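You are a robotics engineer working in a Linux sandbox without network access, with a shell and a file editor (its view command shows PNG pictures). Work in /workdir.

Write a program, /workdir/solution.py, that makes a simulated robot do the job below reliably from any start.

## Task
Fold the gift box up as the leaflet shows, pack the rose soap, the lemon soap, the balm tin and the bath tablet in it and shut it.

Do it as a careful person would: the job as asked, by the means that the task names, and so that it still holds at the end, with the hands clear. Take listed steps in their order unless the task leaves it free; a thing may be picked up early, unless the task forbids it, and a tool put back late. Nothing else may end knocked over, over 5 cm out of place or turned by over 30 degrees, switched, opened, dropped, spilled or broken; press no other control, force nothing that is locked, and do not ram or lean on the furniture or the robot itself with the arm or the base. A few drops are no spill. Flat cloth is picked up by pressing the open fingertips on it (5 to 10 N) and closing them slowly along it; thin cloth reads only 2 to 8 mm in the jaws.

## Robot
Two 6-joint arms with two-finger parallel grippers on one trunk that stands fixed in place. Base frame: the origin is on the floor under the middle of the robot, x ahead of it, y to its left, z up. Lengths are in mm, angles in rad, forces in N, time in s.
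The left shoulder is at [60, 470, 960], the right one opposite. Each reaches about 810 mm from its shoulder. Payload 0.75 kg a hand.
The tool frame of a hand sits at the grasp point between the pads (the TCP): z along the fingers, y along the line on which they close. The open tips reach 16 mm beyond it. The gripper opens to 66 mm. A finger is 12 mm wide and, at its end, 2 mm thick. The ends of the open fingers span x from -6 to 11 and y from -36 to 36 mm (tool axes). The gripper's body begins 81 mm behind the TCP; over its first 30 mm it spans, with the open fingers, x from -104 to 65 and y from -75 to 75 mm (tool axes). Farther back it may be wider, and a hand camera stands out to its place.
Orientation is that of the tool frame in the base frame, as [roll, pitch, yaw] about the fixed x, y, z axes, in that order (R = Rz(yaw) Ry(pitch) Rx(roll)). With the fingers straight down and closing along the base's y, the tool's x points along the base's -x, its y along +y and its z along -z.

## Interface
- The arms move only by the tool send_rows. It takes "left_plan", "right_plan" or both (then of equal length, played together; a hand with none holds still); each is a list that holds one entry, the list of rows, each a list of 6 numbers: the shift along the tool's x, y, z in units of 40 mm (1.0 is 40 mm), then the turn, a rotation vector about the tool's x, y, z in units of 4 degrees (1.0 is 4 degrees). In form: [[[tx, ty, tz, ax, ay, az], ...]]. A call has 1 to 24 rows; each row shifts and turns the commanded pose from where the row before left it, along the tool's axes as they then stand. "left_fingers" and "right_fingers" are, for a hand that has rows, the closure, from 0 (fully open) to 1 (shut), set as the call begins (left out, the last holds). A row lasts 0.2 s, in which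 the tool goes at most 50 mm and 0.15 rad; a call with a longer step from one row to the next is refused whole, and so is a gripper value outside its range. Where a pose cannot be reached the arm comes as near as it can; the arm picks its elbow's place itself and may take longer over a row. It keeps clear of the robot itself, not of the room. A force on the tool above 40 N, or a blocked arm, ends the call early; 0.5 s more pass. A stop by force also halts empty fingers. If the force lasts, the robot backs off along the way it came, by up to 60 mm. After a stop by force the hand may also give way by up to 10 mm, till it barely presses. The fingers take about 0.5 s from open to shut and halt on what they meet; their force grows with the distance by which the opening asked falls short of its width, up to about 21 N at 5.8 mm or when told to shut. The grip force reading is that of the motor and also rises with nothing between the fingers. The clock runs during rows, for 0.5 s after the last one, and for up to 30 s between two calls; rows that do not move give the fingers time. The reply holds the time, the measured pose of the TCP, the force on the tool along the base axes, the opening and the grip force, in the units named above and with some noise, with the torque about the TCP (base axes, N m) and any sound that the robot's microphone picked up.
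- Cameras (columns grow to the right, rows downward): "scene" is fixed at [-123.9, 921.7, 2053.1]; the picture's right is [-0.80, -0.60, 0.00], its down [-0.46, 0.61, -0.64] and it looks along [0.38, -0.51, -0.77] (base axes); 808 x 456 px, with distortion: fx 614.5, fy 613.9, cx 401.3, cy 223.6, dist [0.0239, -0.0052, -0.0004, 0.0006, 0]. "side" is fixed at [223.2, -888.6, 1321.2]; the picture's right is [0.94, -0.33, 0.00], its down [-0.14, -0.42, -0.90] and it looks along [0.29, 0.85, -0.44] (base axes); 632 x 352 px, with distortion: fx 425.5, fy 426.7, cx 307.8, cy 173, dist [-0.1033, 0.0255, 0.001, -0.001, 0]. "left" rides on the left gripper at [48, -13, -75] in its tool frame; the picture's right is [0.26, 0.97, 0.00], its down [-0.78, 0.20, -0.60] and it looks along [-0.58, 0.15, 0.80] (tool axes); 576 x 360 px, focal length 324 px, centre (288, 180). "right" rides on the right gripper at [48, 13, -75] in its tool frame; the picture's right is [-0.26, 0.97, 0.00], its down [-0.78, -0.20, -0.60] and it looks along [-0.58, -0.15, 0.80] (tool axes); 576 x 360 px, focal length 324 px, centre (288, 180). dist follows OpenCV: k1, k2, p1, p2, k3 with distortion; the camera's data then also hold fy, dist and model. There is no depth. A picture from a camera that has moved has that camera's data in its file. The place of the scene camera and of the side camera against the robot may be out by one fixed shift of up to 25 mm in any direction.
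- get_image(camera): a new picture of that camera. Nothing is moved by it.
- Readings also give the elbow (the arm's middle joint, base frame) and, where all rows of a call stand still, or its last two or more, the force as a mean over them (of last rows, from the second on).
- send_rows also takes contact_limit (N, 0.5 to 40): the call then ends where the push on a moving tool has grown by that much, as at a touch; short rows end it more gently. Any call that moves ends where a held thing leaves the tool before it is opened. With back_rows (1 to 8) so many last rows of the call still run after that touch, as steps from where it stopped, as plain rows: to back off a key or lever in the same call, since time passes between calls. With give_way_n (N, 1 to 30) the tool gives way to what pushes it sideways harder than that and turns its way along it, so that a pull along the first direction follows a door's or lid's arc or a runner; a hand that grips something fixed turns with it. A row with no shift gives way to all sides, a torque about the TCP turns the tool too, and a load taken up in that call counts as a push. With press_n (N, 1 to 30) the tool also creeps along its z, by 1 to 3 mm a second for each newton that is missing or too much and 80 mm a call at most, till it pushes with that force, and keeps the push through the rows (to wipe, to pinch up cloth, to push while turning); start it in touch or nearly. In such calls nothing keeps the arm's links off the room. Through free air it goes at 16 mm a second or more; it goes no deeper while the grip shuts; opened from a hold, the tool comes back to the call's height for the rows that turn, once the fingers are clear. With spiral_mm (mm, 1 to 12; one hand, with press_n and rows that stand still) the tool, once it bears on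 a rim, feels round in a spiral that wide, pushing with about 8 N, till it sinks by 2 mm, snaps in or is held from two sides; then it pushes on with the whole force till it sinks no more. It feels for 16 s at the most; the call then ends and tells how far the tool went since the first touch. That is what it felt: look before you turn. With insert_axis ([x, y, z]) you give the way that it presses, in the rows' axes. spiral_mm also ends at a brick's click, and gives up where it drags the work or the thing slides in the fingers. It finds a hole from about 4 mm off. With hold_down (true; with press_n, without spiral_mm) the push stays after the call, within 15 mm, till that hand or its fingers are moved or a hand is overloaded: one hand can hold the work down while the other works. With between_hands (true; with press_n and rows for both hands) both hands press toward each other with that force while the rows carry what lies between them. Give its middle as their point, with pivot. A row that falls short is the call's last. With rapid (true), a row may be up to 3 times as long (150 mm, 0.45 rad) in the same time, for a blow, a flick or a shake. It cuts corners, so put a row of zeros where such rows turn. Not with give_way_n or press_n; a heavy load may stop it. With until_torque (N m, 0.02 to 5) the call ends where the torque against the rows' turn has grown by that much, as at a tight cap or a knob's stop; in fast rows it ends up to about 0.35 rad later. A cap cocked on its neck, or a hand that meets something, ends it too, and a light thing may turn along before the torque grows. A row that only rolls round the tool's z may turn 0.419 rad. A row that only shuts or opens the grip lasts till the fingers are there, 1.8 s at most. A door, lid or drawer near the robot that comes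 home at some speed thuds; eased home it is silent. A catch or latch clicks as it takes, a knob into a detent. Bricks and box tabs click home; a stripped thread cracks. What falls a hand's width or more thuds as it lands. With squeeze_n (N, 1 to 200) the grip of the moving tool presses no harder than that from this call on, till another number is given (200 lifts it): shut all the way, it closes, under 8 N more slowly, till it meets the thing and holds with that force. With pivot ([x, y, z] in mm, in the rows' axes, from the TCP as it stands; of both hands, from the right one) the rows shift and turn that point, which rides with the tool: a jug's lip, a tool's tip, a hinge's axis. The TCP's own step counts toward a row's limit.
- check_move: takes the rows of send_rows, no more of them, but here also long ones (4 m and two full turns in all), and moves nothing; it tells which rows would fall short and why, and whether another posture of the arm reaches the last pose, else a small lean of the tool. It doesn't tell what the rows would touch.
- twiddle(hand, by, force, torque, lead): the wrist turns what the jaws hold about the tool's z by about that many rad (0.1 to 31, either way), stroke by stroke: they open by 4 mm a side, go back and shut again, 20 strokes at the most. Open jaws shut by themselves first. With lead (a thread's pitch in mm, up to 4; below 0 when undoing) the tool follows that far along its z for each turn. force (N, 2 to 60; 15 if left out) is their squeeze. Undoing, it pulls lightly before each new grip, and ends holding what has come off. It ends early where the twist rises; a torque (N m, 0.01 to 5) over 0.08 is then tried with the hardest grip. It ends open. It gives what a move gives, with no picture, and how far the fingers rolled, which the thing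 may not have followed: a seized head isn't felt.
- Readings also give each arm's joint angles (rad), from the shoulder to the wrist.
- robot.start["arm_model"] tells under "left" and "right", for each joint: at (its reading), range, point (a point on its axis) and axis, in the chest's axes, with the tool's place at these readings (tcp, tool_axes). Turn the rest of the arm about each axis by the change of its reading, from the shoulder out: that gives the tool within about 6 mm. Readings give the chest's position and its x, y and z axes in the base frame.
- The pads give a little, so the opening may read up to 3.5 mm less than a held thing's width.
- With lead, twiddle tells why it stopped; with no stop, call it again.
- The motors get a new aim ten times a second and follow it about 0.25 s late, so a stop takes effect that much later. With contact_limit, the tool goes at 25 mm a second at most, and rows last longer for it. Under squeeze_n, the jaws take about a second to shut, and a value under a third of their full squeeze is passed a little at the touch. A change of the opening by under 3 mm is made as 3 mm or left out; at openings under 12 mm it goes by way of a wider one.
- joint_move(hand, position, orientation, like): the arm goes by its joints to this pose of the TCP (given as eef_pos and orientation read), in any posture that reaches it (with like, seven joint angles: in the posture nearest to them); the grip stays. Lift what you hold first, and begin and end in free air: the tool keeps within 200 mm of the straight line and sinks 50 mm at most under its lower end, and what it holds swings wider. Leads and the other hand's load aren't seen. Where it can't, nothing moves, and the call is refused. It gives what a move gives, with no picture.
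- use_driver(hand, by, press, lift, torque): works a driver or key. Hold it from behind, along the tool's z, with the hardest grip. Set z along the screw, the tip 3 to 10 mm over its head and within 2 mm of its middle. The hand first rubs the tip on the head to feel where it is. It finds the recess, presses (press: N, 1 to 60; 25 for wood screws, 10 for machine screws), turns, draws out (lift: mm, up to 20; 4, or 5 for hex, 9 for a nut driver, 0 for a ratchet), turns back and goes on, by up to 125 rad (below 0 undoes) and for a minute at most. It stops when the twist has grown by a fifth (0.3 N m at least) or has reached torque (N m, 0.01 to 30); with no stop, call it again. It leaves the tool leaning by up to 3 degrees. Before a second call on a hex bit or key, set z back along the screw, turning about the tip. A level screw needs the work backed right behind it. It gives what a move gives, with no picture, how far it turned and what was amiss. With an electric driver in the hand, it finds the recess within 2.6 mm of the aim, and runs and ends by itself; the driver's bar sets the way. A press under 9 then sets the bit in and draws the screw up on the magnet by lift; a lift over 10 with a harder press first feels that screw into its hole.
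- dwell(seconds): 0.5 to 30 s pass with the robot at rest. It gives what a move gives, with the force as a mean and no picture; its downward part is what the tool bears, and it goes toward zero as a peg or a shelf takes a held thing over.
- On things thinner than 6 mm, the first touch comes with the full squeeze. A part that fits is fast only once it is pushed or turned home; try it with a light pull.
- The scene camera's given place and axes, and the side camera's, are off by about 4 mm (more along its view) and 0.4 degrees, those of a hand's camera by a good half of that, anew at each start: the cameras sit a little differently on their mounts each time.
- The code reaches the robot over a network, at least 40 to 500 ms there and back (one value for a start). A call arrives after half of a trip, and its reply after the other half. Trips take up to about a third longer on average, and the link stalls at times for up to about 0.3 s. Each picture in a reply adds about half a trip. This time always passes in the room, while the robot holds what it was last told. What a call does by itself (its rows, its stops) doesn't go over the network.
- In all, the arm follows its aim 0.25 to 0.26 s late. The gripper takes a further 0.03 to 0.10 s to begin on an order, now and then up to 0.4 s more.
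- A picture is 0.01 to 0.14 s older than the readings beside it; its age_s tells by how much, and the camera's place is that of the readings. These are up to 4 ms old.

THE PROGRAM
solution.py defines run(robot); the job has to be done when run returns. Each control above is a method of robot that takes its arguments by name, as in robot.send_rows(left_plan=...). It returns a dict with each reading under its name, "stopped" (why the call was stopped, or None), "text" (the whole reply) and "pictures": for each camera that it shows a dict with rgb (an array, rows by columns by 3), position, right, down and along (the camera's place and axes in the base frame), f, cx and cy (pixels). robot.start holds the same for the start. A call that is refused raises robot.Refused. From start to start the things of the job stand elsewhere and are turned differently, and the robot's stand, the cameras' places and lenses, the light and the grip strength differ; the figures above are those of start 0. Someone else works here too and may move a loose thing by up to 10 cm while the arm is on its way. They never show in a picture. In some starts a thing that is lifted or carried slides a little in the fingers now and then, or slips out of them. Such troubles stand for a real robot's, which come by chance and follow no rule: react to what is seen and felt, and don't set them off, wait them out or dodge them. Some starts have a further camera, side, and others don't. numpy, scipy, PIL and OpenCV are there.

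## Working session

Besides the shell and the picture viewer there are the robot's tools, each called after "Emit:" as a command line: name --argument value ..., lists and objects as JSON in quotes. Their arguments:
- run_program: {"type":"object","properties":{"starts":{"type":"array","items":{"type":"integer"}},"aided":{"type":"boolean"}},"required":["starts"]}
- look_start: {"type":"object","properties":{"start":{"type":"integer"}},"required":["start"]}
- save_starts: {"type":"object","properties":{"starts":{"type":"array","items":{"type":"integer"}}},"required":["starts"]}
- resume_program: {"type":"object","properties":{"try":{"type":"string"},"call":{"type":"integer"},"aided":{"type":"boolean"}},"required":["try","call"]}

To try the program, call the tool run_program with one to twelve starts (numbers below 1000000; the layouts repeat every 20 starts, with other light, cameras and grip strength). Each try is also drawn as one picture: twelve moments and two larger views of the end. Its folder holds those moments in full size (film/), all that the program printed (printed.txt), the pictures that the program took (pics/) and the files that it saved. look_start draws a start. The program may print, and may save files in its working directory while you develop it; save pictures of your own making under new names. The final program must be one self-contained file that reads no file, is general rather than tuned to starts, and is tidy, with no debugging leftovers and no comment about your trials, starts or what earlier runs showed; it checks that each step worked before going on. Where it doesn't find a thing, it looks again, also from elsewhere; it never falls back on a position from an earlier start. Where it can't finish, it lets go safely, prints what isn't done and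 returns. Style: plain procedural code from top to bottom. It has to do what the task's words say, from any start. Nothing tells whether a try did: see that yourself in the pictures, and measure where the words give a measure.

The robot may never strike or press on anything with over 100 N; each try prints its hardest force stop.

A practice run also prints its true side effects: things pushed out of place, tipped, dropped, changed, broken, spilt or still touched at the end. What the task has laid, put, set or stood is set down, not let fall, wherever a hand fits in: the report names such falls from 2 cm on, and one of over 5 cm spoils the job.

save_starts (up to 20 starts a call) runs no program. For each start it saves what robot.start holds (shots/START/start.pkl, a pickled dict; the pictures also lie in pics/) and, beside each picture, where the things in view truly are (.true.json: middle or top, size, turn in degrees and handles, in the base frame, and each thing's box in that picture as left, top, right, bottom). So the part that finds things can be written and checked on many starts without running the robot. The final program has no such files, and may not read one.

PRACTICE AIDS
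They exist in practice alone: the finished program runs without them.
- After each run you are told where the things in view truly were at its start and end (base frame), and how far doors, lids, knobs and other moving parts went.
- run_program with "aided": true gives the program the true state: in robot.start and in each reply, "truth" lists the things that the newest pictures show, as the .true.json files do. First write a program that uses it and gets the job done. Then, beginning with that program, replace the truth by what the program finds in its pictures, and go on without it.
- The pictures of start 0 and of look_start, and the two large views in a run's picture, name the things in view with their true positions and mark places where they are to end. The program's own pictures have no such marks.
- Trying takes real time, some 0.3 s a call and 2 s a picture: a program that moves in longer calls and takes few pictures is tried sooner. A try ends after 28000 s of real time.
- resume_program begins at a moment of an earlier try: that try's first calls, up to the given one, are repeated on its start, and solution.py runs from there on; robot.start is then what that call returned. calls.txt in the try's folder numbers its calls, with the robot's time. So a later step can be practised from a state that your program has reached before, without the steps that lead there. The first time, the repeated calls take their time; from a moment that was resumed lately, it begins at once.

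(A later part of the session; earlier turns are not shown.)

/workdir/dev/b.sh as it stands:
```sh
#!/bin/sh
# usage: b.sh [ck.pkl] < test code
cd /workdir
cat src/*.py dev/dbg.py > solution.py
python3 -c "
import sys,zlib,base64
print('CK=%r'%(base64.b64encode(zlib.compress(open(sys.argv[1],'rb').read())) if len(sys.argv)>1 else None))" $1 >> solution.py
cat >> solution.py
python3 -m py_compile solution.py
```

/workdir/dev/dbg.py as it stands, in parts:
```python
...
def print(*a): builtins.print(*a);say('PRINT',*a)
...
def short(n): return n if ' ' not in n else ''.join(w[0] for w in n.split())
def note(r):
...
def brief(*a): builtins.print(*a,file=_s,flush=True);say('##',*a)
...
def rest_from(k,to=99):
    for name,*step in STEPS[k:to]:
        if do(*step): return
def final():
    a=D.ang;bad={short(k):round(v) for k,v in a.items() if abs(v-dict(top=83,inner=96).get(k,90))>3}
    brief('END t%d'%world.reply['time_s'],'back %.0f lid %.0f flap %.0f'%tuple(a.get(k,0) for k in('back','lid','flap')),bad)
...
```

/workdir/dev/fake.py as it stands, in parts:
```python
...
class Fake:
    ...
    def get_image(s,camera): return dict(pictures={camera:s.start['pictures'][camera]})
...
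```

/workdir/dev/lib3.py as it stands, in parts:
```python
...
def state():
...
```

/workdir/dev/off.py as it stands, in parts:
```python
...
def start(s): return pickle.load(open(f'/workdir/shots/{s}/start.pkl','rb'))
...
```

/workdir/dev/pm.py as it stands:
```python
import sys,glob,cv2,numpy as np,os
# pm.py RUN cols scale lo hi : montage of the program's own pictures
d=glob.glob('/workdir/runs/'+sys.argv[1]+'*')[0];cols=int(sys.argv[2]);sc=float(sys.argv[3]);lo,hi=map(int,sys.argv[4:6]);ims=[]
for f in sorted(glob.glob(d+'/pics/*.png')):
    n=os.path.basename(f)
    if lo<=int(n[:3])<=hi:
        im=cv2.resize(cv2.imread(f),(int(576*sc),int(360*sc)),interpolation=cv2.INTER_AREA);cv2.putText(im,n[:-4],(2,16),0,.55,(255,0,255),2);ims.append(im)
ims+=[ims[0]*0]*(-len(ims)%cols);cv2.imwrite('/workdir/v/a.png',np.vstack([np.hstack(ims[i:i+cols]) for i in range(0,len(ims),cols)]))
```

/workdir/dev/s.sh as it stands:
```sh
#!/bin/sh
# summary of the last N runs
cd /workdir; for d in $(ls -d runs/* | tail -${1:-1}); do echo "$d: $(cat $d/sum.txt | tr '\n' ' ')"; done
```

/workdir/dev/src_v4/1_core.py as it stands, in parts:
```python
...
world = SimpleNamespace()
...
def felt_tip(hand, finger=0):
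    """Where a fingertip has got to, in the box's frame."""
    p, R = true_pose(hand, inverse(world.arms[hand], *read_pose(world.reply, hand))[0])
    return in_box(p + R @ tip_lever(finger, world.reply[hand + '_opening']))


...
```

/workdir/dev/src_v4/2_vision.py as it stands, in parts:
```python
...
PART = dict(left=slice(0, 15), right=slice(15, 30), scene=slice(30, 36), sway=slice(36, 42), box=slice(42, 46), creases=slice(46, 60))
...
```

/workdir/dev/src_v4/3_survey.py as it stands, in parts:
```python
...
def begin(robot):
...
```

Emit:
run_program --starts '[113,114,115,116,117,118,119]'

```text
start 113: the program ran to its end; ended at 1070 s after 410 calls; force stops 0; side effects: none; picture: runs/121_start113/film.png
truly, at the start (base frame, mm): gift box middle [388.0, -149.0, 839.0], turned 175.0 degrees; rose soap middle [442.0, 181.0, 847.0], turned -84.0 degrees; gift box inside top [388.0, -151.0, 841.0], turned 175.0 degrees; lemon soap middle [366.0, 86.0, 847.0], turned -99.0 degrees; balm tin middle [450.0, 91.0, 847.0], turned -2.0 degrees; bath tablet middle [340.0, 174.0, 847.0], turned 6.0 degrees; gift box right side middle [290.0, -141.0, 839.0], turned to 0.0 degrees (shut 90.0, open 0.0); gift box right back ear middle [282.0, -243.0, 839.0], turned to 0.0 degrees (shut 90.0, open 0.0); gift box back wall middle [380.0, -252.0, 839.0], turned to -0.0 degrees (shut 90.0, open 0.0); gift box right front ear middle [299.0, -36.0, 839.0], turned to -0.0 degrees (shut 90.0, open 0.0); gift box front wall middle [396.0, -46.0, 839.0], turned to -0.0 degrees (shut 90.0, open 0.0); gift box wall top middle [399.0, -21.0, 839.0], turned to 0.0 degrees (shut 90.0, open 0.0); gift box left side middle [486.0, -157.0, 839.0],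 turned to 0.0 degrees (shut 90.0, open 0.0); gift box inner wall middle [400.0, 3.0, 839.0], turned to 0.0 degrees (shut 90.0, open 0.0); gift box right lid wing middle [284.0, -345.0, 839.0], turned to 0.0 degrees (shut 90.0, open 0.0); gift box left back ear middle [477.0, -259.0, 839.0], turned to 0.0 degrees (shut 90.0, open 0.0)
truly, at the end (base frame, mm): gift box middle [386.0, 39.0, 839.0], turned -179.0 degrees; rose soap middle [413.0, 8.0, 850.0], turned -88.0 degrees; gift box inside top [386.0, 37.0, 841.0], turned -179.0 degrees; lemon soap middle [355.0, 4.0, 850.0], turned -88.0 degrees; balm tin middle [353.0, 62.0, 850.0], turned 0.0 degrees; bath tablet middle [413.0, 64.0, 850.0], turned 10.0 degrees; wax pot's bail middle [575.0, -480.0, 899.0], turned to -0.0 degrees (shut 0.0, open 180.0); gift box wall top middle [384.0, 118.0, 883.0], turned to 87.1 degrees (shut 90.0, open 0.0); gift box right front ear middle [334.0, 116.0, 861.0], turned to 89.5 degrees (shut 90.0, open 0.0); UV steriliser lid middle [599.0, 320.0, 905.0], turned to -0.0 degrees (shut 0.0, open 105.0); gift box front wall middle [384.0, 121.0, 861.0], turned to 89.3 degrees (shut 90.0, open 0.0); gift box inner wall middle [384.0, 114.0, 862.0], turned to 92.5 degrees (shut 90.0, open 0.0); gift box lid flap middle [384.0, 109.0, 866.0], turned to 86.0 degrees (shut 90.0, open 0.0); wax pot middle [610.0, -480.0, 871.0], turned -90.0 degrees; gift box left front ear middle [433.0, 119.0, 861.0], turned to 89.5 degrees (shut 90.0, open 0.0); UV steriliser middle [600.0, 320.0, 868.0], turned -90.0 degrees
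truly, parts that move: gift box right side turns from 90 (shut) to 0 (open) degrees: 0 at the start, 0 to 157.1 on the way, 89.1 at the end; gift box right back ear turns from 90 (shut) to 0 (open) degrees: 0 at the start, -62.9 to 163.4 on the way, 89.3 at the end; gift box back wall turns from 90 (shut) to 0 (open) degrees: -0 at the start, -1.5 to 90.6 on the way, 86.8 at the end; gift box right front ear turns from 90 (shut) to 0 (open) degrees: -0 at the start, -65.7 to 165.9 on the way, 89.5 at the end; gift box front wall turns from 90 (shut) to 0 (open) degrees: -0 at the start, -0 to 89.8 on the way, 89.3 at the end; gift box wall top turns from 90 (shut) to 0 (open) degrees: 0 at the start, -0.1 to 117.6 on the way, 87.1 at the end; gift box left side turns from 90 (shut) to 0 (open) degrees: 0 at the start, 0 to 158.7 on the way, 88.9 at the end; gift box inner wall turns from 90 (shut) to 0 (open) degrees: 0 at the start, 0 to 108.6 on the way, 92.5 at the end
The box is folded, packed and shut.

start 114: the program ran to its end; ended at 707 s after 348 calls; force stops 3, the hardest at 47 N; side effects: none; picture: runs/121_start114/film.png
truly, at the start (base frame, mm): gift box middle [510.0, -100.0, 839.0], turned 180.0 degrees; rose soap middle [527.0, 222.0, 847.0], turned -68.0 degrees; gift box inside top [510.0, -102.0, 841.0], turned 180.0 degrees; lemon soap middle [448.0, 119.0, 847.0], turned -87.0 degrees; balm tin middle [534.0, 134.0, 847.0], turned 6.0 degrees; bath tablet middle [451.0, 233.0, 847.0], turned -2.0 degrees; gift box right front ear middle [412.0, 5.0, 839.0], turned to -0.0 degrees (shut 90.0, open 0.0); gift box right side middle [412.0, -100.0, 839.0], turned to 0.0 degrees (shut 90.0, open 0.0); gift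 box right back ear middle [412.0, -203.0, 839.0], turned to 0.0 degrees (shut 90.0, open 0.0); gift box front wall middle [510.0, 3.0, 839.0], turned to -0.0 degrees (shut 90.0, open 0.0); gift box wall top middle [510.0, 28.0, 839.0], turned to 0.0 degrees (shut 90.0, open 0.0); gift box inner wall middle [510.0, 52.0, 839.0], turned to 0.0 degrees (shut 90.0, open 0.0); gift box back wall middle [510.0, -204.0, 839.0], turned to -0.0 degrees (shut 90.0, open 0.0); gift box right lid wing middle [422.0, -304.0, 839.0], turned to 0.0 degrees (shut 90.0, open 0.0); gift box left front ear middle [608.0, 5.0, 839.0], turned to -0.0 degrees (shut 90.0, open 0.0); gift box left side middle [608.0, -100.0, 839.0], turned to 0.0 degrees (shut 90.0, open 0.0)
truly, at the end (base frame, mm): gift box middle [392.0, -38.0, 839.0], turned 178.0 degrees; rose soap middle [514.0, 353.0, 847.0], turned -89.0 degrees; gift box inside top [392.0, -39.0, 841.0], turned 178.0 degrees; lemon soap middle [400.0, 293.0, 847.0], turned -87.0 degrees; balm tin middle [475.0, 296.0, 847.0], turned -14.0 degrees; bath tablet middle [554.0, 299.0, 847.0], turned -3.0 degrees; gift box lid flap middle [381.0, -332.0, 840.0], turned to 0.1 degrees (shut 90.0, open 0.0); gift box right lid wing middle [296.0, -238.0, 840.0], turned to 0.1 degrees (shut 90.0, open 0.0); gift box lid middle [385.0, -239.0, 840.0], turned to -0.0 degrees (shut 90.0, open 0.0); gift box left lid wing middle [473.0, -245.0, 840.0], turned to 1.3 degrees (shut 90.0, open 0.0); gift box right back ear middle [335.0, -115.0, 864.0], turned to 86.0 degrees (shut 90.0, open 0.0); gift box back wall middle [388.0, -141.0, 840.0], turned to 0.0 degrees (shut 90.0, open 0.0); gift box left back ear middle [444.0, -120.0, 864.0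], turned to 85.4 degrees (shut 90.0, open 0.0); gift box wall top middle [397.0, 70.0, 877.0], turned to 32.7 degrees (shut 90.0, open 0.0); wax pot's bail middle [675.0, -430.0, 899.0], turned to -0.0 degrees (shut 0.0, open 180.0); gift box inner wall middle [396.0, 52.0, 890.0], turned to 66.7 degrees (shut 90.0, open 0.0)
truly, parts that move: gift box right front ear turns from 90 (shut) to 0 (open) degrees: -0 at the start, -67.2 to 164.1 on the way, 84 at the end; gift box right side turns from 90 (shut) to 0 (open) degrees: 0 at the start, 0 to 157.4 on the way, 83.3 at the end; gift box right back ear turns from 90 (shut) to 0 (open) degrees: 0 at the start, -63.6 to 169.8 on the way, 86 at the end; gift box front wall turns from 90 (shut) to 0 (open) degrees: -0 at the start, -0 to 91.3 on the way, 52.2 at the end; gift box wall top turns from 90 (shut) to 0 (open) degrees: 0 at the start, -1 to 117.1 on the way, 32.7 at the end; gift box inner wall turns from 90 (shut) to 0 (open) degrees: 0 at the start, 0 to 114.3 on the way, 66.7 at the end; gift box back wall turns from 90 (shut) to 0 (open) degrees: -0 at the start, -1.5 to 4.3 on the way, 0 at the end; gift box right lid wing turns from 90 (shut) to 0 (open) degrees: 0 at the start, 0 to 0.1 on the way, 0.1 at the end
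Stopped, since a hand was stopped (stopped in row 8 (left hand): the force on the tool passed its limit at 42 N (the readings are from after the stop); the commanded pose is now the measured one). Not done: the front wall, the back wall, the near wing, the far wing, the flap, packing, shutting

start 115: the program ran to its end; ended at 975 s after 423 calls; force stops 0; side effects: none; picture: runs/121_start115/film.png
truly, at the start (base frame, mm): gift box middle [483.0, -256.0, 839.0], turned 173.0 degrees; rose soap middle [501.0, 58.0, 847.0], turned -84.0 degrees; gift box inside top [483.0, -258.0, 841.0], turned 173.0 degrees; lemon soap middle [409.0, -14.0, 847.0], turned -92.0 degrees; balm tin middle [491.0, -19.0, 847.0], turned -10.0 degrees; bath tablet middle [410.0, 87.0, 847.0], turned -19.0 degrees; gift box right side middle [385.0, -245.0, 839.0], turned to 0.0 degrees (shut 90.0, open 0.0); gift box right back ear middle [373.0, -347.0, 839.0], turned to 0.0 degrees (shut 90.0, open 0.0); gift box right front ear middle [398.0, -140.0, 839.0], turned to -0.0 degrees (shut 90.0, open 0.0); gift box back wall middle [471.0, -359.0, 839.0], turned to -0.0 degrees (shut 90.0, open 0.0); gift box front wall middle [495.0, -154.0, 839.0], turned to -0.0 degrees (shut 90.0, open 0.0); gift box right lid wing middle [371.0, -449.0, 839.0], turned to 0.0 degrees (shut 90.0, open 0.0); gift box wall top middle [498.0, -129.0, 839.0], turned to 0.0 degrees (shut 90.0, open 0.0); gift box inner wall middle [501.0, -105.0, 839.0], turned to 0.0 degrees (shut 90.0, open 0.0); gift box lid middle [459.0, -456.0, 839.0], turned to 0.0 degrees (shut 90.0, open 0.0); gift box left side middle [580.0, -268.0, 839.0], turned to 0.0 degrees (shut 90.0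, open 0.0)
truly, at the end (base frame, mm): gift box middle [401.0, 44.0, 839.0], turned 179.0 degrees; rose soap middle [431.0, 14.0, 850.0], turned -91.0 degrees; gift box inside top [401.0, 42.0, 841.0], turned 179.0 degrees; lemon soap middle [372.0, 12.0, 850.0], turned -91.0 degrees; balm tin middle [371.0, 69.0, 850.0], turned -27.0 degrees; bath tablet middle [431.0, 71.0, 850.0], turned -19.0 degrees; gift box right front ear middle [352.0, 123.0, 861.0], turned to 89.5 degrees (shut 90.0, open 0.0); gift box wall top middle [402.0, 122.0, 883.0], turned to 89.6 degrees (shut 90.0, open 0.0); gift box front wall middle [402.0, 126.0, 861.0], turned to 89.3 degrees (shut 90.0, open 0.0); gift box inner wall middle [402.0, 119.0, 861.0], turned to 90.0 degrees (shut 90.0, open 0.0); gift box lid flap middle [402.0, 114.0, 865.0], turned to 85.8 degrees (shut 90.0, open 0.0); gift box left front ear middle [452.0, 122.0, 861.0], turned to 89.5 degrees (shut 90.0, open 0.0); wax pot's bail middle [625.0, -580.0, 899.0], turned to -0.0 degrees (shut 0.0, open 180.0)
truly, parts that move: gift box right side turns from 90 (shut) to 0 (open) degrees: 0 at the start, 0 to 158.3 on the way, 89.1 at the end; gift box right back ear turns from 90 (shut) to 0 (open) degrees: 0 at the start, -65.8 to 166 on the way, 89.3 at the end; gift box right front ear turns from 90 (shut) to 0 (open) degrees: -0 at the start, -70.1 to 165.8 on the way, 89.5 at the end; gift box back wall turns from 90 (shut) to 0 (open) degrees: -0 at the start, -1.4 to 90.6 on the way, 86.9 at the end; gift box front wall turns from 90 (shut) to 0 (open) degrees: -0 at the start, -0 to 91.3 on the way, 89.3 at the end; gift box right lid wing turns from 90 (shut) to 0 (open) degrees: 0 at the start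, 0 to 166.2 on the way, 87.3 at the end; gift box wall top turns from 90 (shut) to 0 (open) degrees: 0 at the start, -0.1 to 116.8 on the way, 89.6 at the end; gift box inner wall turns from 90 (shut) to 0 (open) degrees: 0 at the start, 0 to 96.4 on the way, 90 at the end
The box is folded, packed and shut.

start 116: the program ran to its end; ended at 1160 s after 490 calls; force stops 0; side effects: none; picture: runs/121_start116/film.png
truly, at the start (base frame, mm): gift box middle [483.0, -100.0, 839.0], turned 159.0 degrees; rose soap middle [529.0, 217.0, 847.0], turned -101.0 degrees; gift box inside top [482.0, -102.0, 841.0], turned 159.0 degrees; lemon soap middle [453.0, 136.0, 847.0], turned -89.0 degrees; balm tin middle [556.0, 129.0, 847.0], turned 4.0 degrees; bath tablet middle [440.0, 241.0, 847.0], turned 2.0 degrees; gift box right back ear middle [355.0, -161.0, 839.0], turned to 0.0 degrees (shut 90.0, open 0.0); gift box right side middle [391.0, -65.0, 839.0], turned to -0.0 degrees (shut 90.0, open 0.0); gift box right lid wing middle [328.0, -260.0, 839.0], turned to 0.0 degrees (shut 90.0, open 0.0); gift box back wall middle [446.0, -197.0, 839.0], turned to -0.0 degrees (shut 90.0, open 0.0); gift box lid middle [411.0, -288.0, 839.0], turned to -0.0 degrees (shut 90.0, open 0.0); gift box right front ear middle [428.0, 33.0, 839.0], turned to -0.0 degrees (shut 90.0, open 0.0); gift box front wall middle [519.0, -3.0, 839.0], turned to -0.0 degrees (shut 90.0, open 0.0); gift box left back ear middle [538.0, -231.0, 839.0], turned to 0.0 degrees (shut 90.0, open 0.0); gift box left side middle [574.0, -135.0, 839.0], turned to 0.0 degrees (shut 90.0, open 0.0); gift box wall top middle [528.0, 20.0, 839.0], turned to -0.0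 degrees (shut 90.0, open 0.0)
truly, at the end (base frame, mm): gift box middle [439.0, 39.0, 839.0], turned -179.0 degrees; rose soap middle [469.0, 9.0, 850.0], turned -90.0 degrees; gift box inside top [439.0, 37.0, 841.0], turned -179.0 degrees; lemon soap middle [409.0, 7.0, 850.0], turned -89.0 degrees; balm tin middle [407.0, 63.0, 850.0], turned -19.0 degrees; bath tablet middle [468.0, 65.0, 850.0], turned 1.0 degrees; gift box right front ear middle [387.0, 116.0, 861.0], turned to 89.5 degrees (shut 90.0, open 0.0); gift box wall top middle [437.0, 117.0, 883.0], turned to 88.8 degrees (shut 90.0, open 0.0); gift box front wall middle [437.0, 121.0, 861.0], turned to 89.4 degrees (shut 90.0, open 0.0); gift box inner wall middle [437.0, 114.0, 861.0], turned to 91.8 degrees (shut 90.0, open 0.0); gift box lid flap middle [437.0, 110.0, 865.0], turned to 86.8 degrees (shut 90.0, open 0.0); gift box left front ear middle [487.0, 118.0, 861.0], turned to 89.5 degrees (shut 90.0, open 0.0); wax pot's bail middle [675.0, -430.0, 899.0], turned to -0.0 degrees (shut 0.0, open 180.0); UV steriliser start button middle [644.0, 300.0, 868.0], slid to -0.0 (shut 0.0, open 2.0)
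truly, parts that move: gift box right back ear turns from 90 (shut) to 0 (open) degrees: 0 at the start, -62.3 to 164.3 on the way, 89.4 at the end; gift box right side turns from 90 (shut) to 0 (open) degrees: -0 at the start, -0 to 157.7 on the way, 89 at the end; gift box right lid wing turns from 90 (shut) to 0 (open) degrees: 0 at the start, 0 to 168.7 on the way, 88 at the end; gift box back wall turns from 90 (shut) to 0 (open) degrees: -0 at the start, -1.4 to 90.6 on the way, 88.6 at the end; gift box lid turns from 90 (shut) to 0 (open) degrees: -0 at the start, -0 to 91.5 on the way, 91.5 at the end; gift box right front ear turns from 90 (shut) to 0 (open) degrees: -0 at the start, -68.6 to 163.4 on the way, 89.5 at the end; gift box front wall turns from 90 (shut) to 0 (open) degrees: -0 at the start, -0 to 91.2 on the way, 89.4 at the end; gift box left back ear turns from 90 (shut) to 0 (open) degrees: 0 at the start, -50.2 to 170.7 on the way, 89.4 at the end
The box is folded, packed and shut.

start 117: the program ran to its end; ended at 965 s after 416 calls; force stops 0; side effects: none; picture: runs/121_start117/film.png
truly, at the start (base frame, mm): gift box middle [383.0, -159.0, 839.0], turned 163.0 degrees; rose soap middle [450.0, 166.0, 847.0], turned -96.0 degrees; gift box inside top [382.0, -160.0, 841.0], turned 163.0 degrees; lemon soap middle [354.0, 79.0, 847.0], turned -79.0 degrees; balm tin middle [437.0, 90.0, 847.0], turned -1.0 degrees; bath tablet middle [374.0, 185.0, 847.0], turned -14.0 degrees; gift box right side middle [289.0, -130.0, 839.0], turned to 0.0 degrees (shut 90.0, open 0.0); gift box right front ear middle [320.0, -29.0, 839.0], turned to -0.0 degrees (shut 90.0, open 0.0); gift box front wall middle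 [413.0, -60.0, 839.0], turned to -0.0 degrees (shut 90.0, open 0.0); gift box wall top middle [420.0, -36.0, 839.0], turned to -0.0 degrees (shut 90.0, open 0.0); gift box inner wall middle [427.0, -13.0, 839.0], turned to 0.0 degrees (shut 90.0, open 0.0); gift box right back ear middle [259.0, -228.0, 839.0], turned to 0.0 degrees (shut 90.0, open 0.0); gift box back wall middle [352.0, -257.0, 839.0], turned to -0.0 degrees (shut 90.0, open 0.0); gift box left side middle [476.0, -187.0, 839.0], turned to 0.0 degrees (shut 90.0, open 0.0); gift box left front ear middle [507.0, -86.0, 839.0], turned to -0.0 degrees (shut 90.0, open 0.0); gift box left back ear middle [446.0, -285.0, 839.0], turned to 0.0 degrees (shut 90.0, open 0.0)
truly, at the end (base frame, mm): gift box middle [390.0, 42.0, 839.0], turned -179.0 degrees; rose soap middle [419.0, 10.0, 850.0], turned -88.0 degrees; gift box inside top [390.0, 40.0, 841.0], turned -179.0 degrees; lemon soap middle [359.0, 10.0, 850.0], turned -89.0 degrees; balm tin middle [357.0, 66.0, 850.0], turned -1.0 degrees; bath tablet middle [418.0, 69.0, 850.0], turned -10.0 degrees; wax pot's bail middle [575.0, -480.0, 899.0], turned to -0.0 degrees (shut 0.0, open 180.0); gift box wall top middle [389.0, 120.0, 883.0], turned to 87.2 degrees (shut 90.0, open 0.0); UV steriliser lid middle [599.0, 320.0, 905.0], turned to -0.0 degrees (shut 0.0, open 105.0); gift box right front ear middle [339.0, 119.0, 861.0], turned to 89.5 degrees (shut 90.0, open 0.0); UV steriliser start button middle [544.0, 250.0, 868.0], slid to -0.0 (shut 0.0, open 2.0); gift box front wall middle [389.0, 124.0, 861.0], turned to 89.4 degrees (shut 90.0, open 0.0); gift box inner wall middle [389.0, 117.0, 862.0], turned to 93.4 degrees (shut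 90.0, open 0.0); gift box lid flap middle [389.0, 112.0, 866.0], turned to 85.1 degrees (shut 90.0, open 0.0); wax pot middle [610.0, -480.0, 871.0], turned -90.0 degrees; UV steriliser middle [600.0, 320.0, 868.0], turned -90.0 degrees
truly, parts that move: gift box right side turns from 90 (shut) to 0 (open) degrees: 0 at the start, 0 to 158.1 on the way, 89.1 at the end; gift box right front ear turns from 90 (shut) to 0 (open) degrees: -0 at the start, -69.8 to 166.3 on the way, 89.5 at the end; gift box front wall turns from 90 (shut) to 0 (open) degrees: -0 at the start, -0 to 90.3 on the way, 89.4 at the end; gift box wall top turns from 90 (shut) to 0 (open) degrees: -0 at the start, -0.1 to 115.6 on the way, 87.2 at the end; gift box inner wall turns from 90 (shut) to 0 (open) degrees: 0 at the start, 0 to 107.1 on the way, 93.4 at the end; gift box right back ear turns from 90 (shut) to 0 (open) degrees: 0 at the start, -64.3 to 163.8 on the way, 89.3 at the end; gift box back wall turns from 90 (shut) to 0 (open) degrees: -0 at the start, -1.4 to 90.6 on the way, 86.8 at the end; gift box left side turns from 90 (shut) to 0 (open) degrees: 0 at the start, 0 to 154.5 on the way, 88.7 at the end
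The box is folded, packed and shut.

start 118: the program ran to its end; ended at 945 s after 405 calls; force stops 0; side effects: none; picture: runs/121_start118/film.png
truly, at the start (base frame, mm): gift box middle [397.0, -53.0, 839.0], turned 172.0 degrees; rose soap middle [425.0, 254.0, 847.0], turned -86.0 degrees; gift box inside top [397.0, -55.0, 841.0], turned 172.0 degrees; lemon soap middle [360.0, 174.0, 847.0], turned -72.0 degrees; balm tin middle [441.0, 183.0, 847.0], turned -8.0 degrees; bath tablet middle [340.0, 270.0, 847.0], turned -29.0 degrees; gift box right side middle [300.0, -39.0, 839.0], turned to 0.0 degrees (shut 90.0, open 0.0); gift box right back ear middle [286.0, -141.0, 839.0], turned to 0.0 degrees (shut 90.0, open 0.0); gift box right front ear middle [314.0, 65.0, 839.0], turned to -0.0 degrees (shut 90.0, open 0.0); gift box back wall middle [383.0, -155.0, 839.0], turned to -0.0 degrees (shut 90.0, open 0.0); UV steriliser start button middle [543.0, 350.0, 868.0], slid to -0.0 (shut 0.0, open 2.0); gift box front wall middle [411.0, 49.0, 839.0], turned to -0.0 degrees (shut 90.0, open 0.0); gift box right lid wing middle [281.0, -243.0, 839.0], turned to 0.0 degrees (shut 90.0, open 0.0); UV steriliser lid middle [599.0, 420.0, 905.0], turned to -0.0 degrees (shut 0.0, open 105.0); gift box wall top middle [414.0, 74.0, 839.0], turned to 0.0 degrees (shut 90.0, open 0.0); gift box lid middle [369.0, -252.0, 839.0], turned to 0.0 degrees (shut 90.0, open 0.0)
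truly, at the end (base frame, mm): gift box middle [392.0, 45.0, 839.0], turned -180.0 degrees; rose soap middle [424.0, 13.0, 850.0], turned -90.0 degrees; gift box inside top [392.0, 43.0, 841.0], turned -180.0 degrees; lemon soap middle [362.0, 12.0, 850.0], turned -90.0 degrees; balm tin middle [362.0, 70.0, 850.0], turned -64.0 degrees; bath tablet middle [423.0, 69.0, 850.0], turned -28.0 degrees; UV steriliser start button middle [543.0, 350.0, 868.0], slid to -0.0 (shut 0.0, open 2.0); wax pot's bail middle [575.0, -380.0, 899.0], turned to -0.0 degrees (shut 0.0, open 180.0); UV steriliser lid middle [599.0, 420.0, 905.0], turned to -0.0 degrees (shut 0.0, open 105.0); gift box right front ear middle [343.0, 123.0, 861.0], turned to 89.5 degrees (shut 90.0, open 0.0); gift box wall top middle [392.0, 123.0, 883.0], turned to 88.8 degrees (shut 90.0, open 0.0); UV steriliser middle [600.0, 420.0, 868.0], turned -90.0 degrees; gift box front wall middle [392.0, 127.0, 861.0], turned to 89.4 degrees (shut 90.0, open 0.0); gift box inner wall middle [392.0, 120.0, 861.0], turned to 91.8 degrees (shut 90.0, open 0.0); gift box lid flap middle [392.0, 115.0, 865.0], turned to 84.9 degrees (shut 90.0, open 0.0); wax pot middle [610.0, -380.0, 871.0], turned -90.0 degrees
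truly, parts that move: gift box right side turns from 90 (shut) to 0 (open) degrees: 0 at the start, 0 to 157.5 on the way, 89.1 at the end; gift box right back ear turns from 90 (shut) to 0 (open) degrees: 0 at the start, -63.9 to 169.2 on the way, 89.3 at the end; gift box right front ear turns from 90 (shut) to 0 (open) degrees: -0 at the start, -67.6 to 163.5 on the way, 89.5 at the end; gift box back wall turns from 90 (shut) to 0 (open) degrees: -0 at the start, -1.5 to 90.6 on the way, 86.8 at the end; UV steriliser start button slides from 0 (shut) to 2 (open) mm: -0 at the start, -0 to -0 on the way, -0 at the end; gift box front wall turns from 90 (shut) to 0 (open) degrees: -0 at the start, -0 to 91 on the way, 89.4 at the end; gift box right lid wing turns from 90 (shut) to 0 (open) degrees: 0 at the start, 0 to 172 on the way, 92.9 at the end; UV steriliser lid turns from 0 (shut) to 105 (open) degrees: -0 at the start, -0 to -0 on the way, -0 at the end
The box is folded, packed and shut.

start 119: the program ran to its end; ended at 969 s after 426 calls; force stops 0; side effects: none; picture: runs/121_start119/film.png
truly, at the start (base frame, mm): gift box middle [434.0, -258.0, 839.0], turned 164.0 degrees; rose soap middle [497.0, 76.0, 847.0], turned -85.0 degrees; gift box inside top [434.0, -259.0, 841.0], turned 164.0 degrees; lemon soap middle [409.0, -16.0, 847.0], turned -78.0 degrees; balm tin middle [485.0, -11.0, 847.0], turned -6.0 degrees; bath tablet middle [422.0, 79.0, 847.0], turned 20.0 degrees; gift box right side middle [340.0, -231.0, 839.0], turned to 0.0 degrees (shut 90.0, open 0.0); gift box right back ear middle [312.0, -330.0, 839.0], turned to 0.0 degrees (shut 90.0, open 0.0); gift box right front ear middle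 [369.0, -130.0, 839.0], turned to -0.0 degrees (shut 90.0, open 0.0); gift box back wall middle [406.0, -357.0, 839.0], turned to -0.0 degrees (shut 90.0, open 0.0); gift box front wall middle [462.0, -158.0, 839.0], turned to -0.0 degrees (shut 90.0, open 0.0); gift box wall top middle [469.0, -134.0, 839.0], turned to 0.0 degrees (shut 90.0, open 0.0); gift box inner wall middle [476.0, -111.0, 839.0], turned to 0.0 degrees (shut 90.0, open 0.0); gift box right lid wing middle [294.0, -430.0, 839.0], turned to 0.0 degrees (shut 90.0, open 0.0); gift box left side middle [529.0, -284.0, 839.0], turned to 0.0 degrees (shut 90.0, open 0.0); gift box lid middle [380.0, -451.0, 839.0], turned to 0.0 degrees (shut 90.0, open 0.0)
truly, at the end (base frame, mm): gift box middle [392.0, 44.0, 839.0], turned -179.0 degrees; rose soap middle [419.0, 14.0, 850.0], turned -88.0 degrees; gift box inside top [392.0, 43.0, 841.0], turned -179.0 degrees; lemon soap middle [362.0, 10.0, 850.0], turned -89.0 degrees; balm tin middle [358.0, 71.0, 850.0], turned -25.0 degrees; bath tablet middle [420.0, 71.0, 850.0], turned 23.0 degrees; gift box wall top middle [390.0, 123.0, 883.0], turned to 88.3 degrees (shut 90.0, open 0.0); gift box right front ear middle [340.0, 122.0, 861.0], turned to 89.5 degrees (shut 90.0, open 0.0); gift box front wall middle [390.0, 126.0, 861.0], turned to 89.4 degrees (shut 90.0, open 0.0); gift box inner wall middle [390.0, 120.0, 861.0], turned to 92.3 degrees (shut 90.0, open 0.0); gift box lid flap middle [390.0, 115.0, 865.0], turned to 84.9 degrees (shut 90.0, open 0.0); gift box left front ear middle [440.0, 124.0, 861.0], turned to 89.5 degrees (shut 90.0, open 0.0); wax pot's bail middle [625.0, -580.0, 899.0], turned to -0.0 degrees (shut 0.0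, open 180.0)
truly, parts that move: gift box right side turns from 90 (shut) to 0 (open) degrees: 0 at the start, 0 to 157.6 on the way, 89.1 at the end; gift box right back ear turns from 90 (shut) to 0 (open) degrees: 0 at the start, -62.2 to 165.6 on the way, 89.3 at the end; gift box right front ear turns from 90 (shut) to 0 (open) degrees: -0 at the start, -68.1 to 165.1 on the way, 89.5 at the end; gift box back wall turns from 90 (shut) to 0 (open) degrees: -0 at the start, -1.3 to 90.6 on the way, 86.9 at the end; gift box front wall turns from 90 (shut) to 0 (open) degrees: -0 at the start, -0 to 91.3 on the way, 89.4 at the end; gift box wall top turns from 90 (shut) to 0 (open) degrees: 0 at the start, -0.1 to 118.2 on the way, 88.3 at the end; gift box inner wall turns from 90 (shut) to 0 (open) degrees: 0 at the start, 0 to 100.3 on the way, 92.3 at the end; gift box right lid wing turns from 90 (shut) to 0 (open) degrees: 0 at the start, 0 to 167.6 on the way, 89.1 at the end
The box is folded, packed and shut.
```

```bash
cd /workdir; python3 - <<'E'
import glob,os
d='runs/121_start114'
L=[l.split() for l in open(d+'/calls.txt')]
pics=iter([os.path.basename(f)[:-4] for f in sorted(glob.glob(d+'/pics/*.png')) if not os.path.basename(f).startswith('000')])
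out=[];t=0
for n,s,_,k in L:
    tag=next(pics) if k=='get_image' else 'J' if k=='joint_move' else ''
    if int(n)>=205: out.append(f'{n}{tag and ":"+tag}({float(s)-t:.1f})')
    t=float(s)
print(' '.join(out))
E
python3 dev/pm.py 121_start114 3 0.72 245 400
```

```text
205(2.4) 206(3.1) 207(2.8) 208(1.3) 209(1.2) 210(1.2) 211(4.3) 212(2.4) 213(2.4) 214(2.6) 215:254_left(0.1) 216(4.0) 217(5.3) 218(1.0) 219(4.0) 220(2.3) 221(2.0) 222(1.2) 223(1.1) 224(2.4) 225(2.4) 226:266_left(0.0) 227(3.3) 228(3.8) 229(1.8) 230(1.1) 231(1.3) 232(1.1) 233(1.2) 234(1.0) 235(0.9) 236(1.6) 237(1.5) 238(1.0) 239(1.8) 240(2.8) 241(1.2) 242(1.3) 243(1.3) 244(1.8) 245:J(0.7) 246:J(0.8) 247(0.8) 248(1.7) 249(2.5) 250(1.1) 251(1.4) 252(1.2) 253(1.1) 254(1.6) 255(2.3) 256(1.2) 257(1.4) 258(1.3) 259(1.2) 260(3.2) 261:303_left(0.0) 262(3.2) 263(3.4) 264(1.3) 265(1.3) 266(1.1) 267(1.3) 268(1.1) 269(1.0) 270(1.0) 271(1.5) 272(6.0) 273(1.4) 274(6.4) 275(2.0) 276:J(0.7) 277:J(0.8) 278(0.8) 279(1.8) 280(2.1) 281(3.0) 282(0.7) 283(2.2) 284(4.2) 285:329_scene(0.0) 286(3.3) 287(2.7) 288:332_scene(0.1) 289(3.0) 290(4.4) 291(2.4) 292(2.5) 293:337_left(0.1) 294(3.2) 295(3.3) 296(1.4) 297(1.1) 298(1.7) 299(1.2) 300(1.6) 301(1.0) 302(0.9) 303(1.6) 304(5.9) 305(1.0) 306(6.9) 307(1.9) 308:J(0.7) 309:J(0.8) 310(0.7) 311(2.2) 312(2.2) 313(3.2) 314(0.7) 315(2.2) 316(4.0) 317:362_scene(0.0) 318(3.3) 319(2.8) 320:365_scene(0.0) 321(3.0) 322(4.4) 323(2.4) 324(2.6) 325:370_left(0.0) 326(3.3) 327(3.4) 328(1.3) 329(1.2) 330(1.2) 331(1.6) 332(1.2) 333(0.9) 334(1.0) 335(1.5) 336(6.0) 337(1.0) 338(6.3) 339(2.1) 340:J(0.8) 341:J(0.8) 342(0.7) 343(2.2) 344(2.2) 345(3.1) 346(0.8) 347(2.1) 348(4.0)
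```

View /workdir/v/a.png

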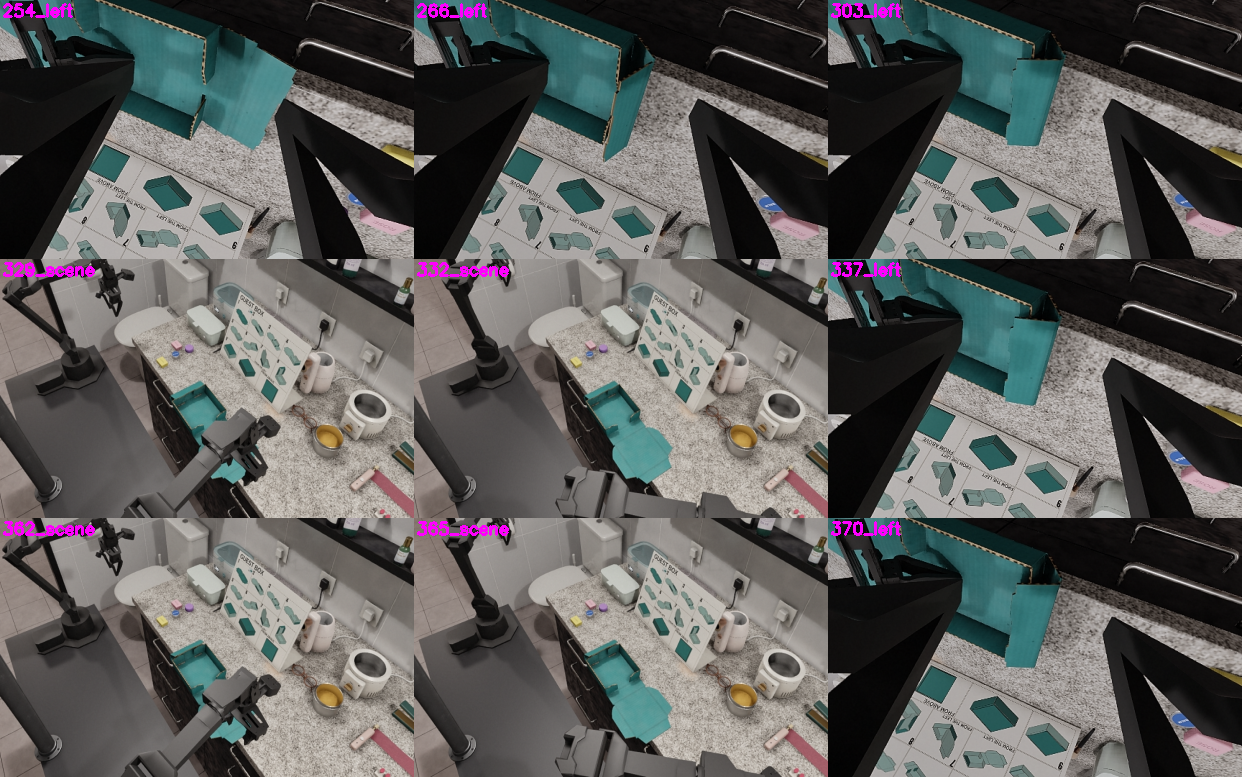

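```bash
cd /workdir && sh dev/b.sh <<'E'
def test(robot):
    begin(robot);D.tries=1;rest_from(0,7);final()
E
```

```text
(no output)
```

Emit:
run_program --starts '[114]' --aided true

```text
start 114: the program ran to its end; ended at 489 s after 237 calls; force stops 0; side effects: none; picture: runs/122_start114/film.png
truly, at the start (base frame, mm): gift box middle [510.0, -100.0, 839.0], turned 180.0 degrees; rose soap middle [527.0, 222.0, 847.0], turned -68.0 degrees; gift box inside top [510.0, -102.0, 841.0], turned 180.0 degrees; lemon soap middle [448.0, 119.0, 847.0], turned -87.0 degrees; balm tin middle [534.0, 134.0, 847.0], turned 6.0 degrees; bath tablet middle [451.0, 233.0, 847.0], turned -2.0 degrees; gift box right front ear middle [412.0, 5.0, 839.0], turned to -0.0 degrees (shut 90.0, open 0.0); gift box right side middle [412.0, -100.0, 839.0], turned to 0.0 degrees (shut 90.0, open 0.0); gift box right back ear middle [412.0, -203.0, 839.0], turned to 0.0 degrees (shut 90.0, open 0.0); gift box front wall middle [510.0, 3.0, 839.0], turned to -0.0 degrees (shut 90.0, open 0.0); gift box wall top middle [510.0, 28.0, 839.0], turned to 0.0 degrees (shut 90.0, open 0.0); gift box inner wall middle [510.0, 52.0, 839.0], turned to 0.0 degrees (shut 90.0, open 0.0); gift box back wall middle [510.0, -204.0, 839.0], turned to -0.0 degrees (shut 90.0, open 0.0); gift box right lid wing middle [422.0, -304.0, 839.0], turned to 0.0 degrees (shut 90.0, open 0.0); gift box left front ear middle [608.0, 5.0, 839.0], turned to -0.0 degrees (shut 90.0, open 0.0); gift box left side middle [608.0, -100.0, 839.0], turned to 0.0 degrees (shut 90.0, open 0.0)
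truly, at the end (base frame, mm): gift box middle [395.0, -37.0, 839.0], turned 180.0 degrees; rose soap middle [514.0, 350.0, 847.0], turned -89.0 degrees; gift box inside top [395.0, -39.0, 841.0], turned 180.0 degrees; lemon soap middle [398.0, 294.0, 847.0], turned -89.0 degrees; balm tin middle [472.0, 293.0, 847.0], turned -13.0 degrees; bath tablet middle [554.0, 297.0, 847.0], turned -2.0 degrees; gift box left back ear middle [447.0, -117.0, 861.0], turned to 87.3 degrees (shut 90.0, open 0.0); gift box right back ear middle [341.0, -117.0, 861.0], turned to 84.9 degrees (shut 90.0, open 0.0); gift box left side middle [472.0, -37.0, 861.0], turned to 88.6 degrees (shut 90.0, open 0.0); gift box back wall middle [394.0, -140.0, 840.0], turned to 0.0 degrees (shut 90.0, open 0.0); gift box right side middle [317.0, -37.0, 861.0], turned to 88.6 degrees (shut 90.0, open 0.0); gift box wall top middle [395.0, 42.0, 883.0], turned to 81.4 degrees (shut 90.0, open 0.0); gift box inner wall middle [395.0, 38.0, 862.0], turned to 97.6 degrees (shut 90.0, open 0.0); gift box front wall middle [395.0, 45.0, 861.0], turned to 89.4 degrees (shut 90.0, open 0.0); gift box left front ear middle [445.0, 41.0, 862.0], turned to 89.5 degrees (shut 90.0, open 0.0); gift box right front ear middle [345.0, 42.0, 862.0], turned to 89.5 degrees (shut 90.0, open 0.0)
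truly, parts that move: gift box right front ear turns from 90 (shut) to 0 (open) degrees: -0 at the start, -68 to 165.5 on the way, 89.5 at the end; gift box right side turns from 90 (shut) to 0 (open) degrees: 0 at the start, 0 to 157.6 on the way, 88.6 at the end; gift box right back ear turns from 90 (shut) to 0 (open) degrees: 0 at the start, -63.2 to 166.7 on the way, 84.9 at the end; gift box front wall turns from 90 (shut) to 0 (open) degrees: -0 at the start, -0 to 91.3 on the way, 89.4 at the end; gift box wall top turns from 90 (shut) to 0 (open) degrees: 0 at the start, -0.1 to 101.9 on the way, 81.4 at the end; gift box inner wall turns from 90 (shut) to 0 (open) degrees: 0 at the start, 0 to 108.8 on the way, 97.6 at the end; gift box back wall turns from 90 (shut) to 0 (open) degrees: -0 at the start, -1.5 to 4 on the way, 0 at the end; gift box right lid wing turns from 90 (shut) to 0 (open) degrees: 0 at the start, 0 to 0.1 on the way, 0.1 at the end
```

```bash
cd /workdir && d=$(ls -d runs/* | tail -1); sh dev/s.sh 1; sed -n '/-- roll_front/,$p' $d/out.txt | cut -c1-150 | head -60; sh dev/b.sh $d/ck_6.pkl <<'E'
def test(robot):
    D.ang={};D.box=None;note(robot.start);r=robot.get_image(camera='scene');r=robot.get_image(camera='left');r=robot.get_image(camera='right')
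    world.state[PART['box']][:2]=D.box[:2];world.state[PART['box']][3]=D.box[2]
    brief(np.array(D.box),{short(k):round(v) for k,v in D.ang.items()},'L',felt_tip('left'),robot.start['left_opening'],robot.start['left_wrist_force'],'R',felt_tip('right'))
E
```

```text
runs/122_start114: 0@29:f 1@58:pppp 2@80:S 3@114:tS 4@145:EE 5@185:EE 6@237:tRO END t489 back -0 lid 0 flap 0 {'nbe': 85, 'back': 0} 
-- roll_front
218 l[0 53 61] e[-3 4 -5] o49 top=67 front=84 nfe=92 ffe=94
219 l[0 44 46] e[-1 3 -2] o43 top=75 inner=20 front=91 nfe=100 ffe=103 far=87 near=87
220 l[0 45 35] e[-5 4 -16] o40 top=98 inner=40 nfe=93 ffe=93 far=91 near=91
221 l[0 49 28] e[-7 2 -18] o36 inner=52
222 l[0 54 22] e[-8 0 -15] o31 inner=56 nfe=91 ffe=91
223 l[0 60 17] e[-8 -4 -10] o25 inner=60 front=88
224 l[0 67 15] e[-8 -5 -7] o18 inner=86 top=81
225 l[0 73 14] e[-8 -3 -6] o10 inner=109 top=70 far=88 near=88
226 l[0 78 13] e[-7 -2 -6] o8 inner=107 top=74
227 grip l 18->18.5 inner=102 top=77
228 l[0 78 28] e[-1 0 0] o18
229 grip l 0->8.9
230 l[0 78 12] e[-5 -2 -9] o9 inner=99 top=82 !!heard: click, click
231 grip l 0->8.6
232 l[0 78 12] e[-5 -2 -9] o8
233 grip l 30->30.2
236 LOOK left n7 hits169 0.67 m0.01 s[67, -56, -86] [396.3 -41.1 840.4  -0.4] nbe=90/85 ffe=85/90 nfe=84/90
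237 r[3 -29 80] e[2 -1 1] o0
## 6@237:tRO
== checkpoint 7 call 237
## END t489 back -0 lid 0 flap 0 {'nbe': 85, 'back': 0}
```

Emit:
resume_program --try "121_start114" --call 237 --aided true

```text
start 114: the program ran to its end; ended at 489 s after 3 calls; force stops 0; side effects: guest box is still touched; guest box front is still touched; guest box inner is still touched; picture: runs/123_start114/film.png
truly, at the start (base frame, mm): gift box middle [510.0, -100.0, 839.0], turned 180.0 degrees; rose soap middle [527.0, 222.0, 847.0], turned -68.0 degrees; gift box inside top [510.0, -102.0, 841.0], turned 180.0 degrees; lemon soap middle [448.0, 119.0, 847.0], turned -87.0 degrees; balm tin middle [534.0, 134.0, 847.0], turned 6.0 degrees; bath tablet middle [451.0, 233.0, 847.0], turned -2.0 degrees; gift box right front ear middle [412.0, 5.0, 839.0], turned to -0.0 degrees (shut 90.0, open 0.0); gift box right side middle [412.0, -100.0, 839.0], turned to 0.0 degrees (shut 90.0, open 0.0); gift box right back ear middle [412.0, -203.0, 839.0], turned to 0.0 degrees (shut 90.0, open 0.0); gift box front wall middle [510.0, 3.0, 839.0], turned to -0.0 degrees (shut 90.0, open 0.0); gift box wall top middle [510.0, 28.0, 839.0], turned to 0.0 degrees (shut 90.0, open 0.0); gift box inner wall middle [510.0, 52.0, 839.0], turned to 0.0 degrees (shut 90.0, open 0.0); gift box back wall middle [510.0, -204.0, 839.0], turned to -0.0 degrees (shut 90.0, open 0.0); gift box right lid wing middle [422.0, -304.0, 839.0], turned to 0.0 degrees (shut 90.0, open 0.0); gift box left front ear middle [608.0, 5.0, 839.0], turned to -0.0 degrees (shut 90.0, open 0.0); gift box left side middle [608.0, -100.0, 839.0], turned to 0.0 degrees (shut 90.0, open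 0.0)
truly, at the end (base frame, mm): gift box middle [393.0, -37.0, 839.0], turned 179.0 degrees; rose soap middle [514.0, 353.0, 847.0], turned -89.0 degrees; gift box inside top [393.0, -39.0, 841.0], turned 179.0 degrees; lemon soap middle [400.0, 293.0, 847.0], turned -87.0 degrees; balm tin middle [475.0, 296.0, 847.0], turned -14.0 degrees; bath tablet middle [554.0, 299.0, 847.0], turned -3.0 degrees; gift box wall top middle [395.0, 41.0, 882.0], turned to 98.0 degrees (shut 90.0, open 0.0); gift box inner wall middle [394.0, 29.0, 862.0], turned to 57.7 degrees (shut 90.0, open 0.0); gift box front wall middle [395.0, 45.0, 861.0], turned to 89.2 degrees (shut 90.0, open 0.0); gift box right front ear middle [346.0, 42.0, 861.0], turned to 89.6 degrees (shut 90.0, open 0.0); gift box left front ear middle [444.0, 40.0, 861.0], turned to 89.5 degrees (shut 90.0, open 0.0); gift box left back ear middle [444.0, -118.0, 861.0], turned to 85.4 degrees (shut 90.0, open 0.0); gift box back wall middle [392.0, -141.0, 839.0], turned to 0.0 degrees (shut 90.0, open 0.0); gift box right back ear middle [340.0, -116.0, 860.0], turned to 86.1 degrees (shut 90.0, open 0.0); gift box left side middle [470.0, -39.0, 861.0], turned to 90.6 degrees (shut 90.0, open 0.0); gift box right side middle [317.0, -36.0, 861.0], turned to 91.0 degrees (shut 90.0, open 0.0)
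truly, parts that move: gift box right front ear turns from 90 (shut) to 0 (open) degrees: -0 at the start, -67.2 to 164.1 on the way, 89.6 at the end; gift box right side turns from 90 (shut) to 0 (open) degrees: 0 at the start, 0 to 157.4 on the way, 91 at the end; gift box right back ear turns from 90 (shut) to 0 (open) degrees: 0 at the start, -63.6 to 169.8 on the way, 86.1 at the end; gift box front wall turns from 90 (shut) to 0 (open) degrees: -0 at the start, -0 to 91.3 on the way, 89.2 at the end; gift box wall top turns from 90 (shut) to 0 (open) degrees: 0 at the start, 0 to 117.1 on the way, 98 at the end; gift box inner wall turns from 90 (shut) to 0 (open) degrees: 0 at the start, 0 to 57.7 on the way, 57.7 at the end; gift box back wall turns from 90 (shut) to 0 (open) degrees: -0 at the start, -1.5 to 4.3 on the way, 0 at the end; gift box right lid wing turns from 90 (shut) to 0 (open) degrees: 0 at the start, 0 to 0.1 on the way, 0.1 at the end
```

```bash
cd /workdir && cp dev/clean_v5.py solution.py; sh dev/s.sh 1
```

```text
runs/123_start114: [393. -37.  -1.   0.] {'top': 98, 'front': 89, 'inner': 58, 'nfe': 90, 'ffe': 90, 'fbe': 85, 'nbe': 86, 'far': 91, 'near': 91} L [ 1.8 70.2 24.8] 19.0 [-3.4, 1.0, 4.6] R [  4.5 -33.7   9.7] 
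```

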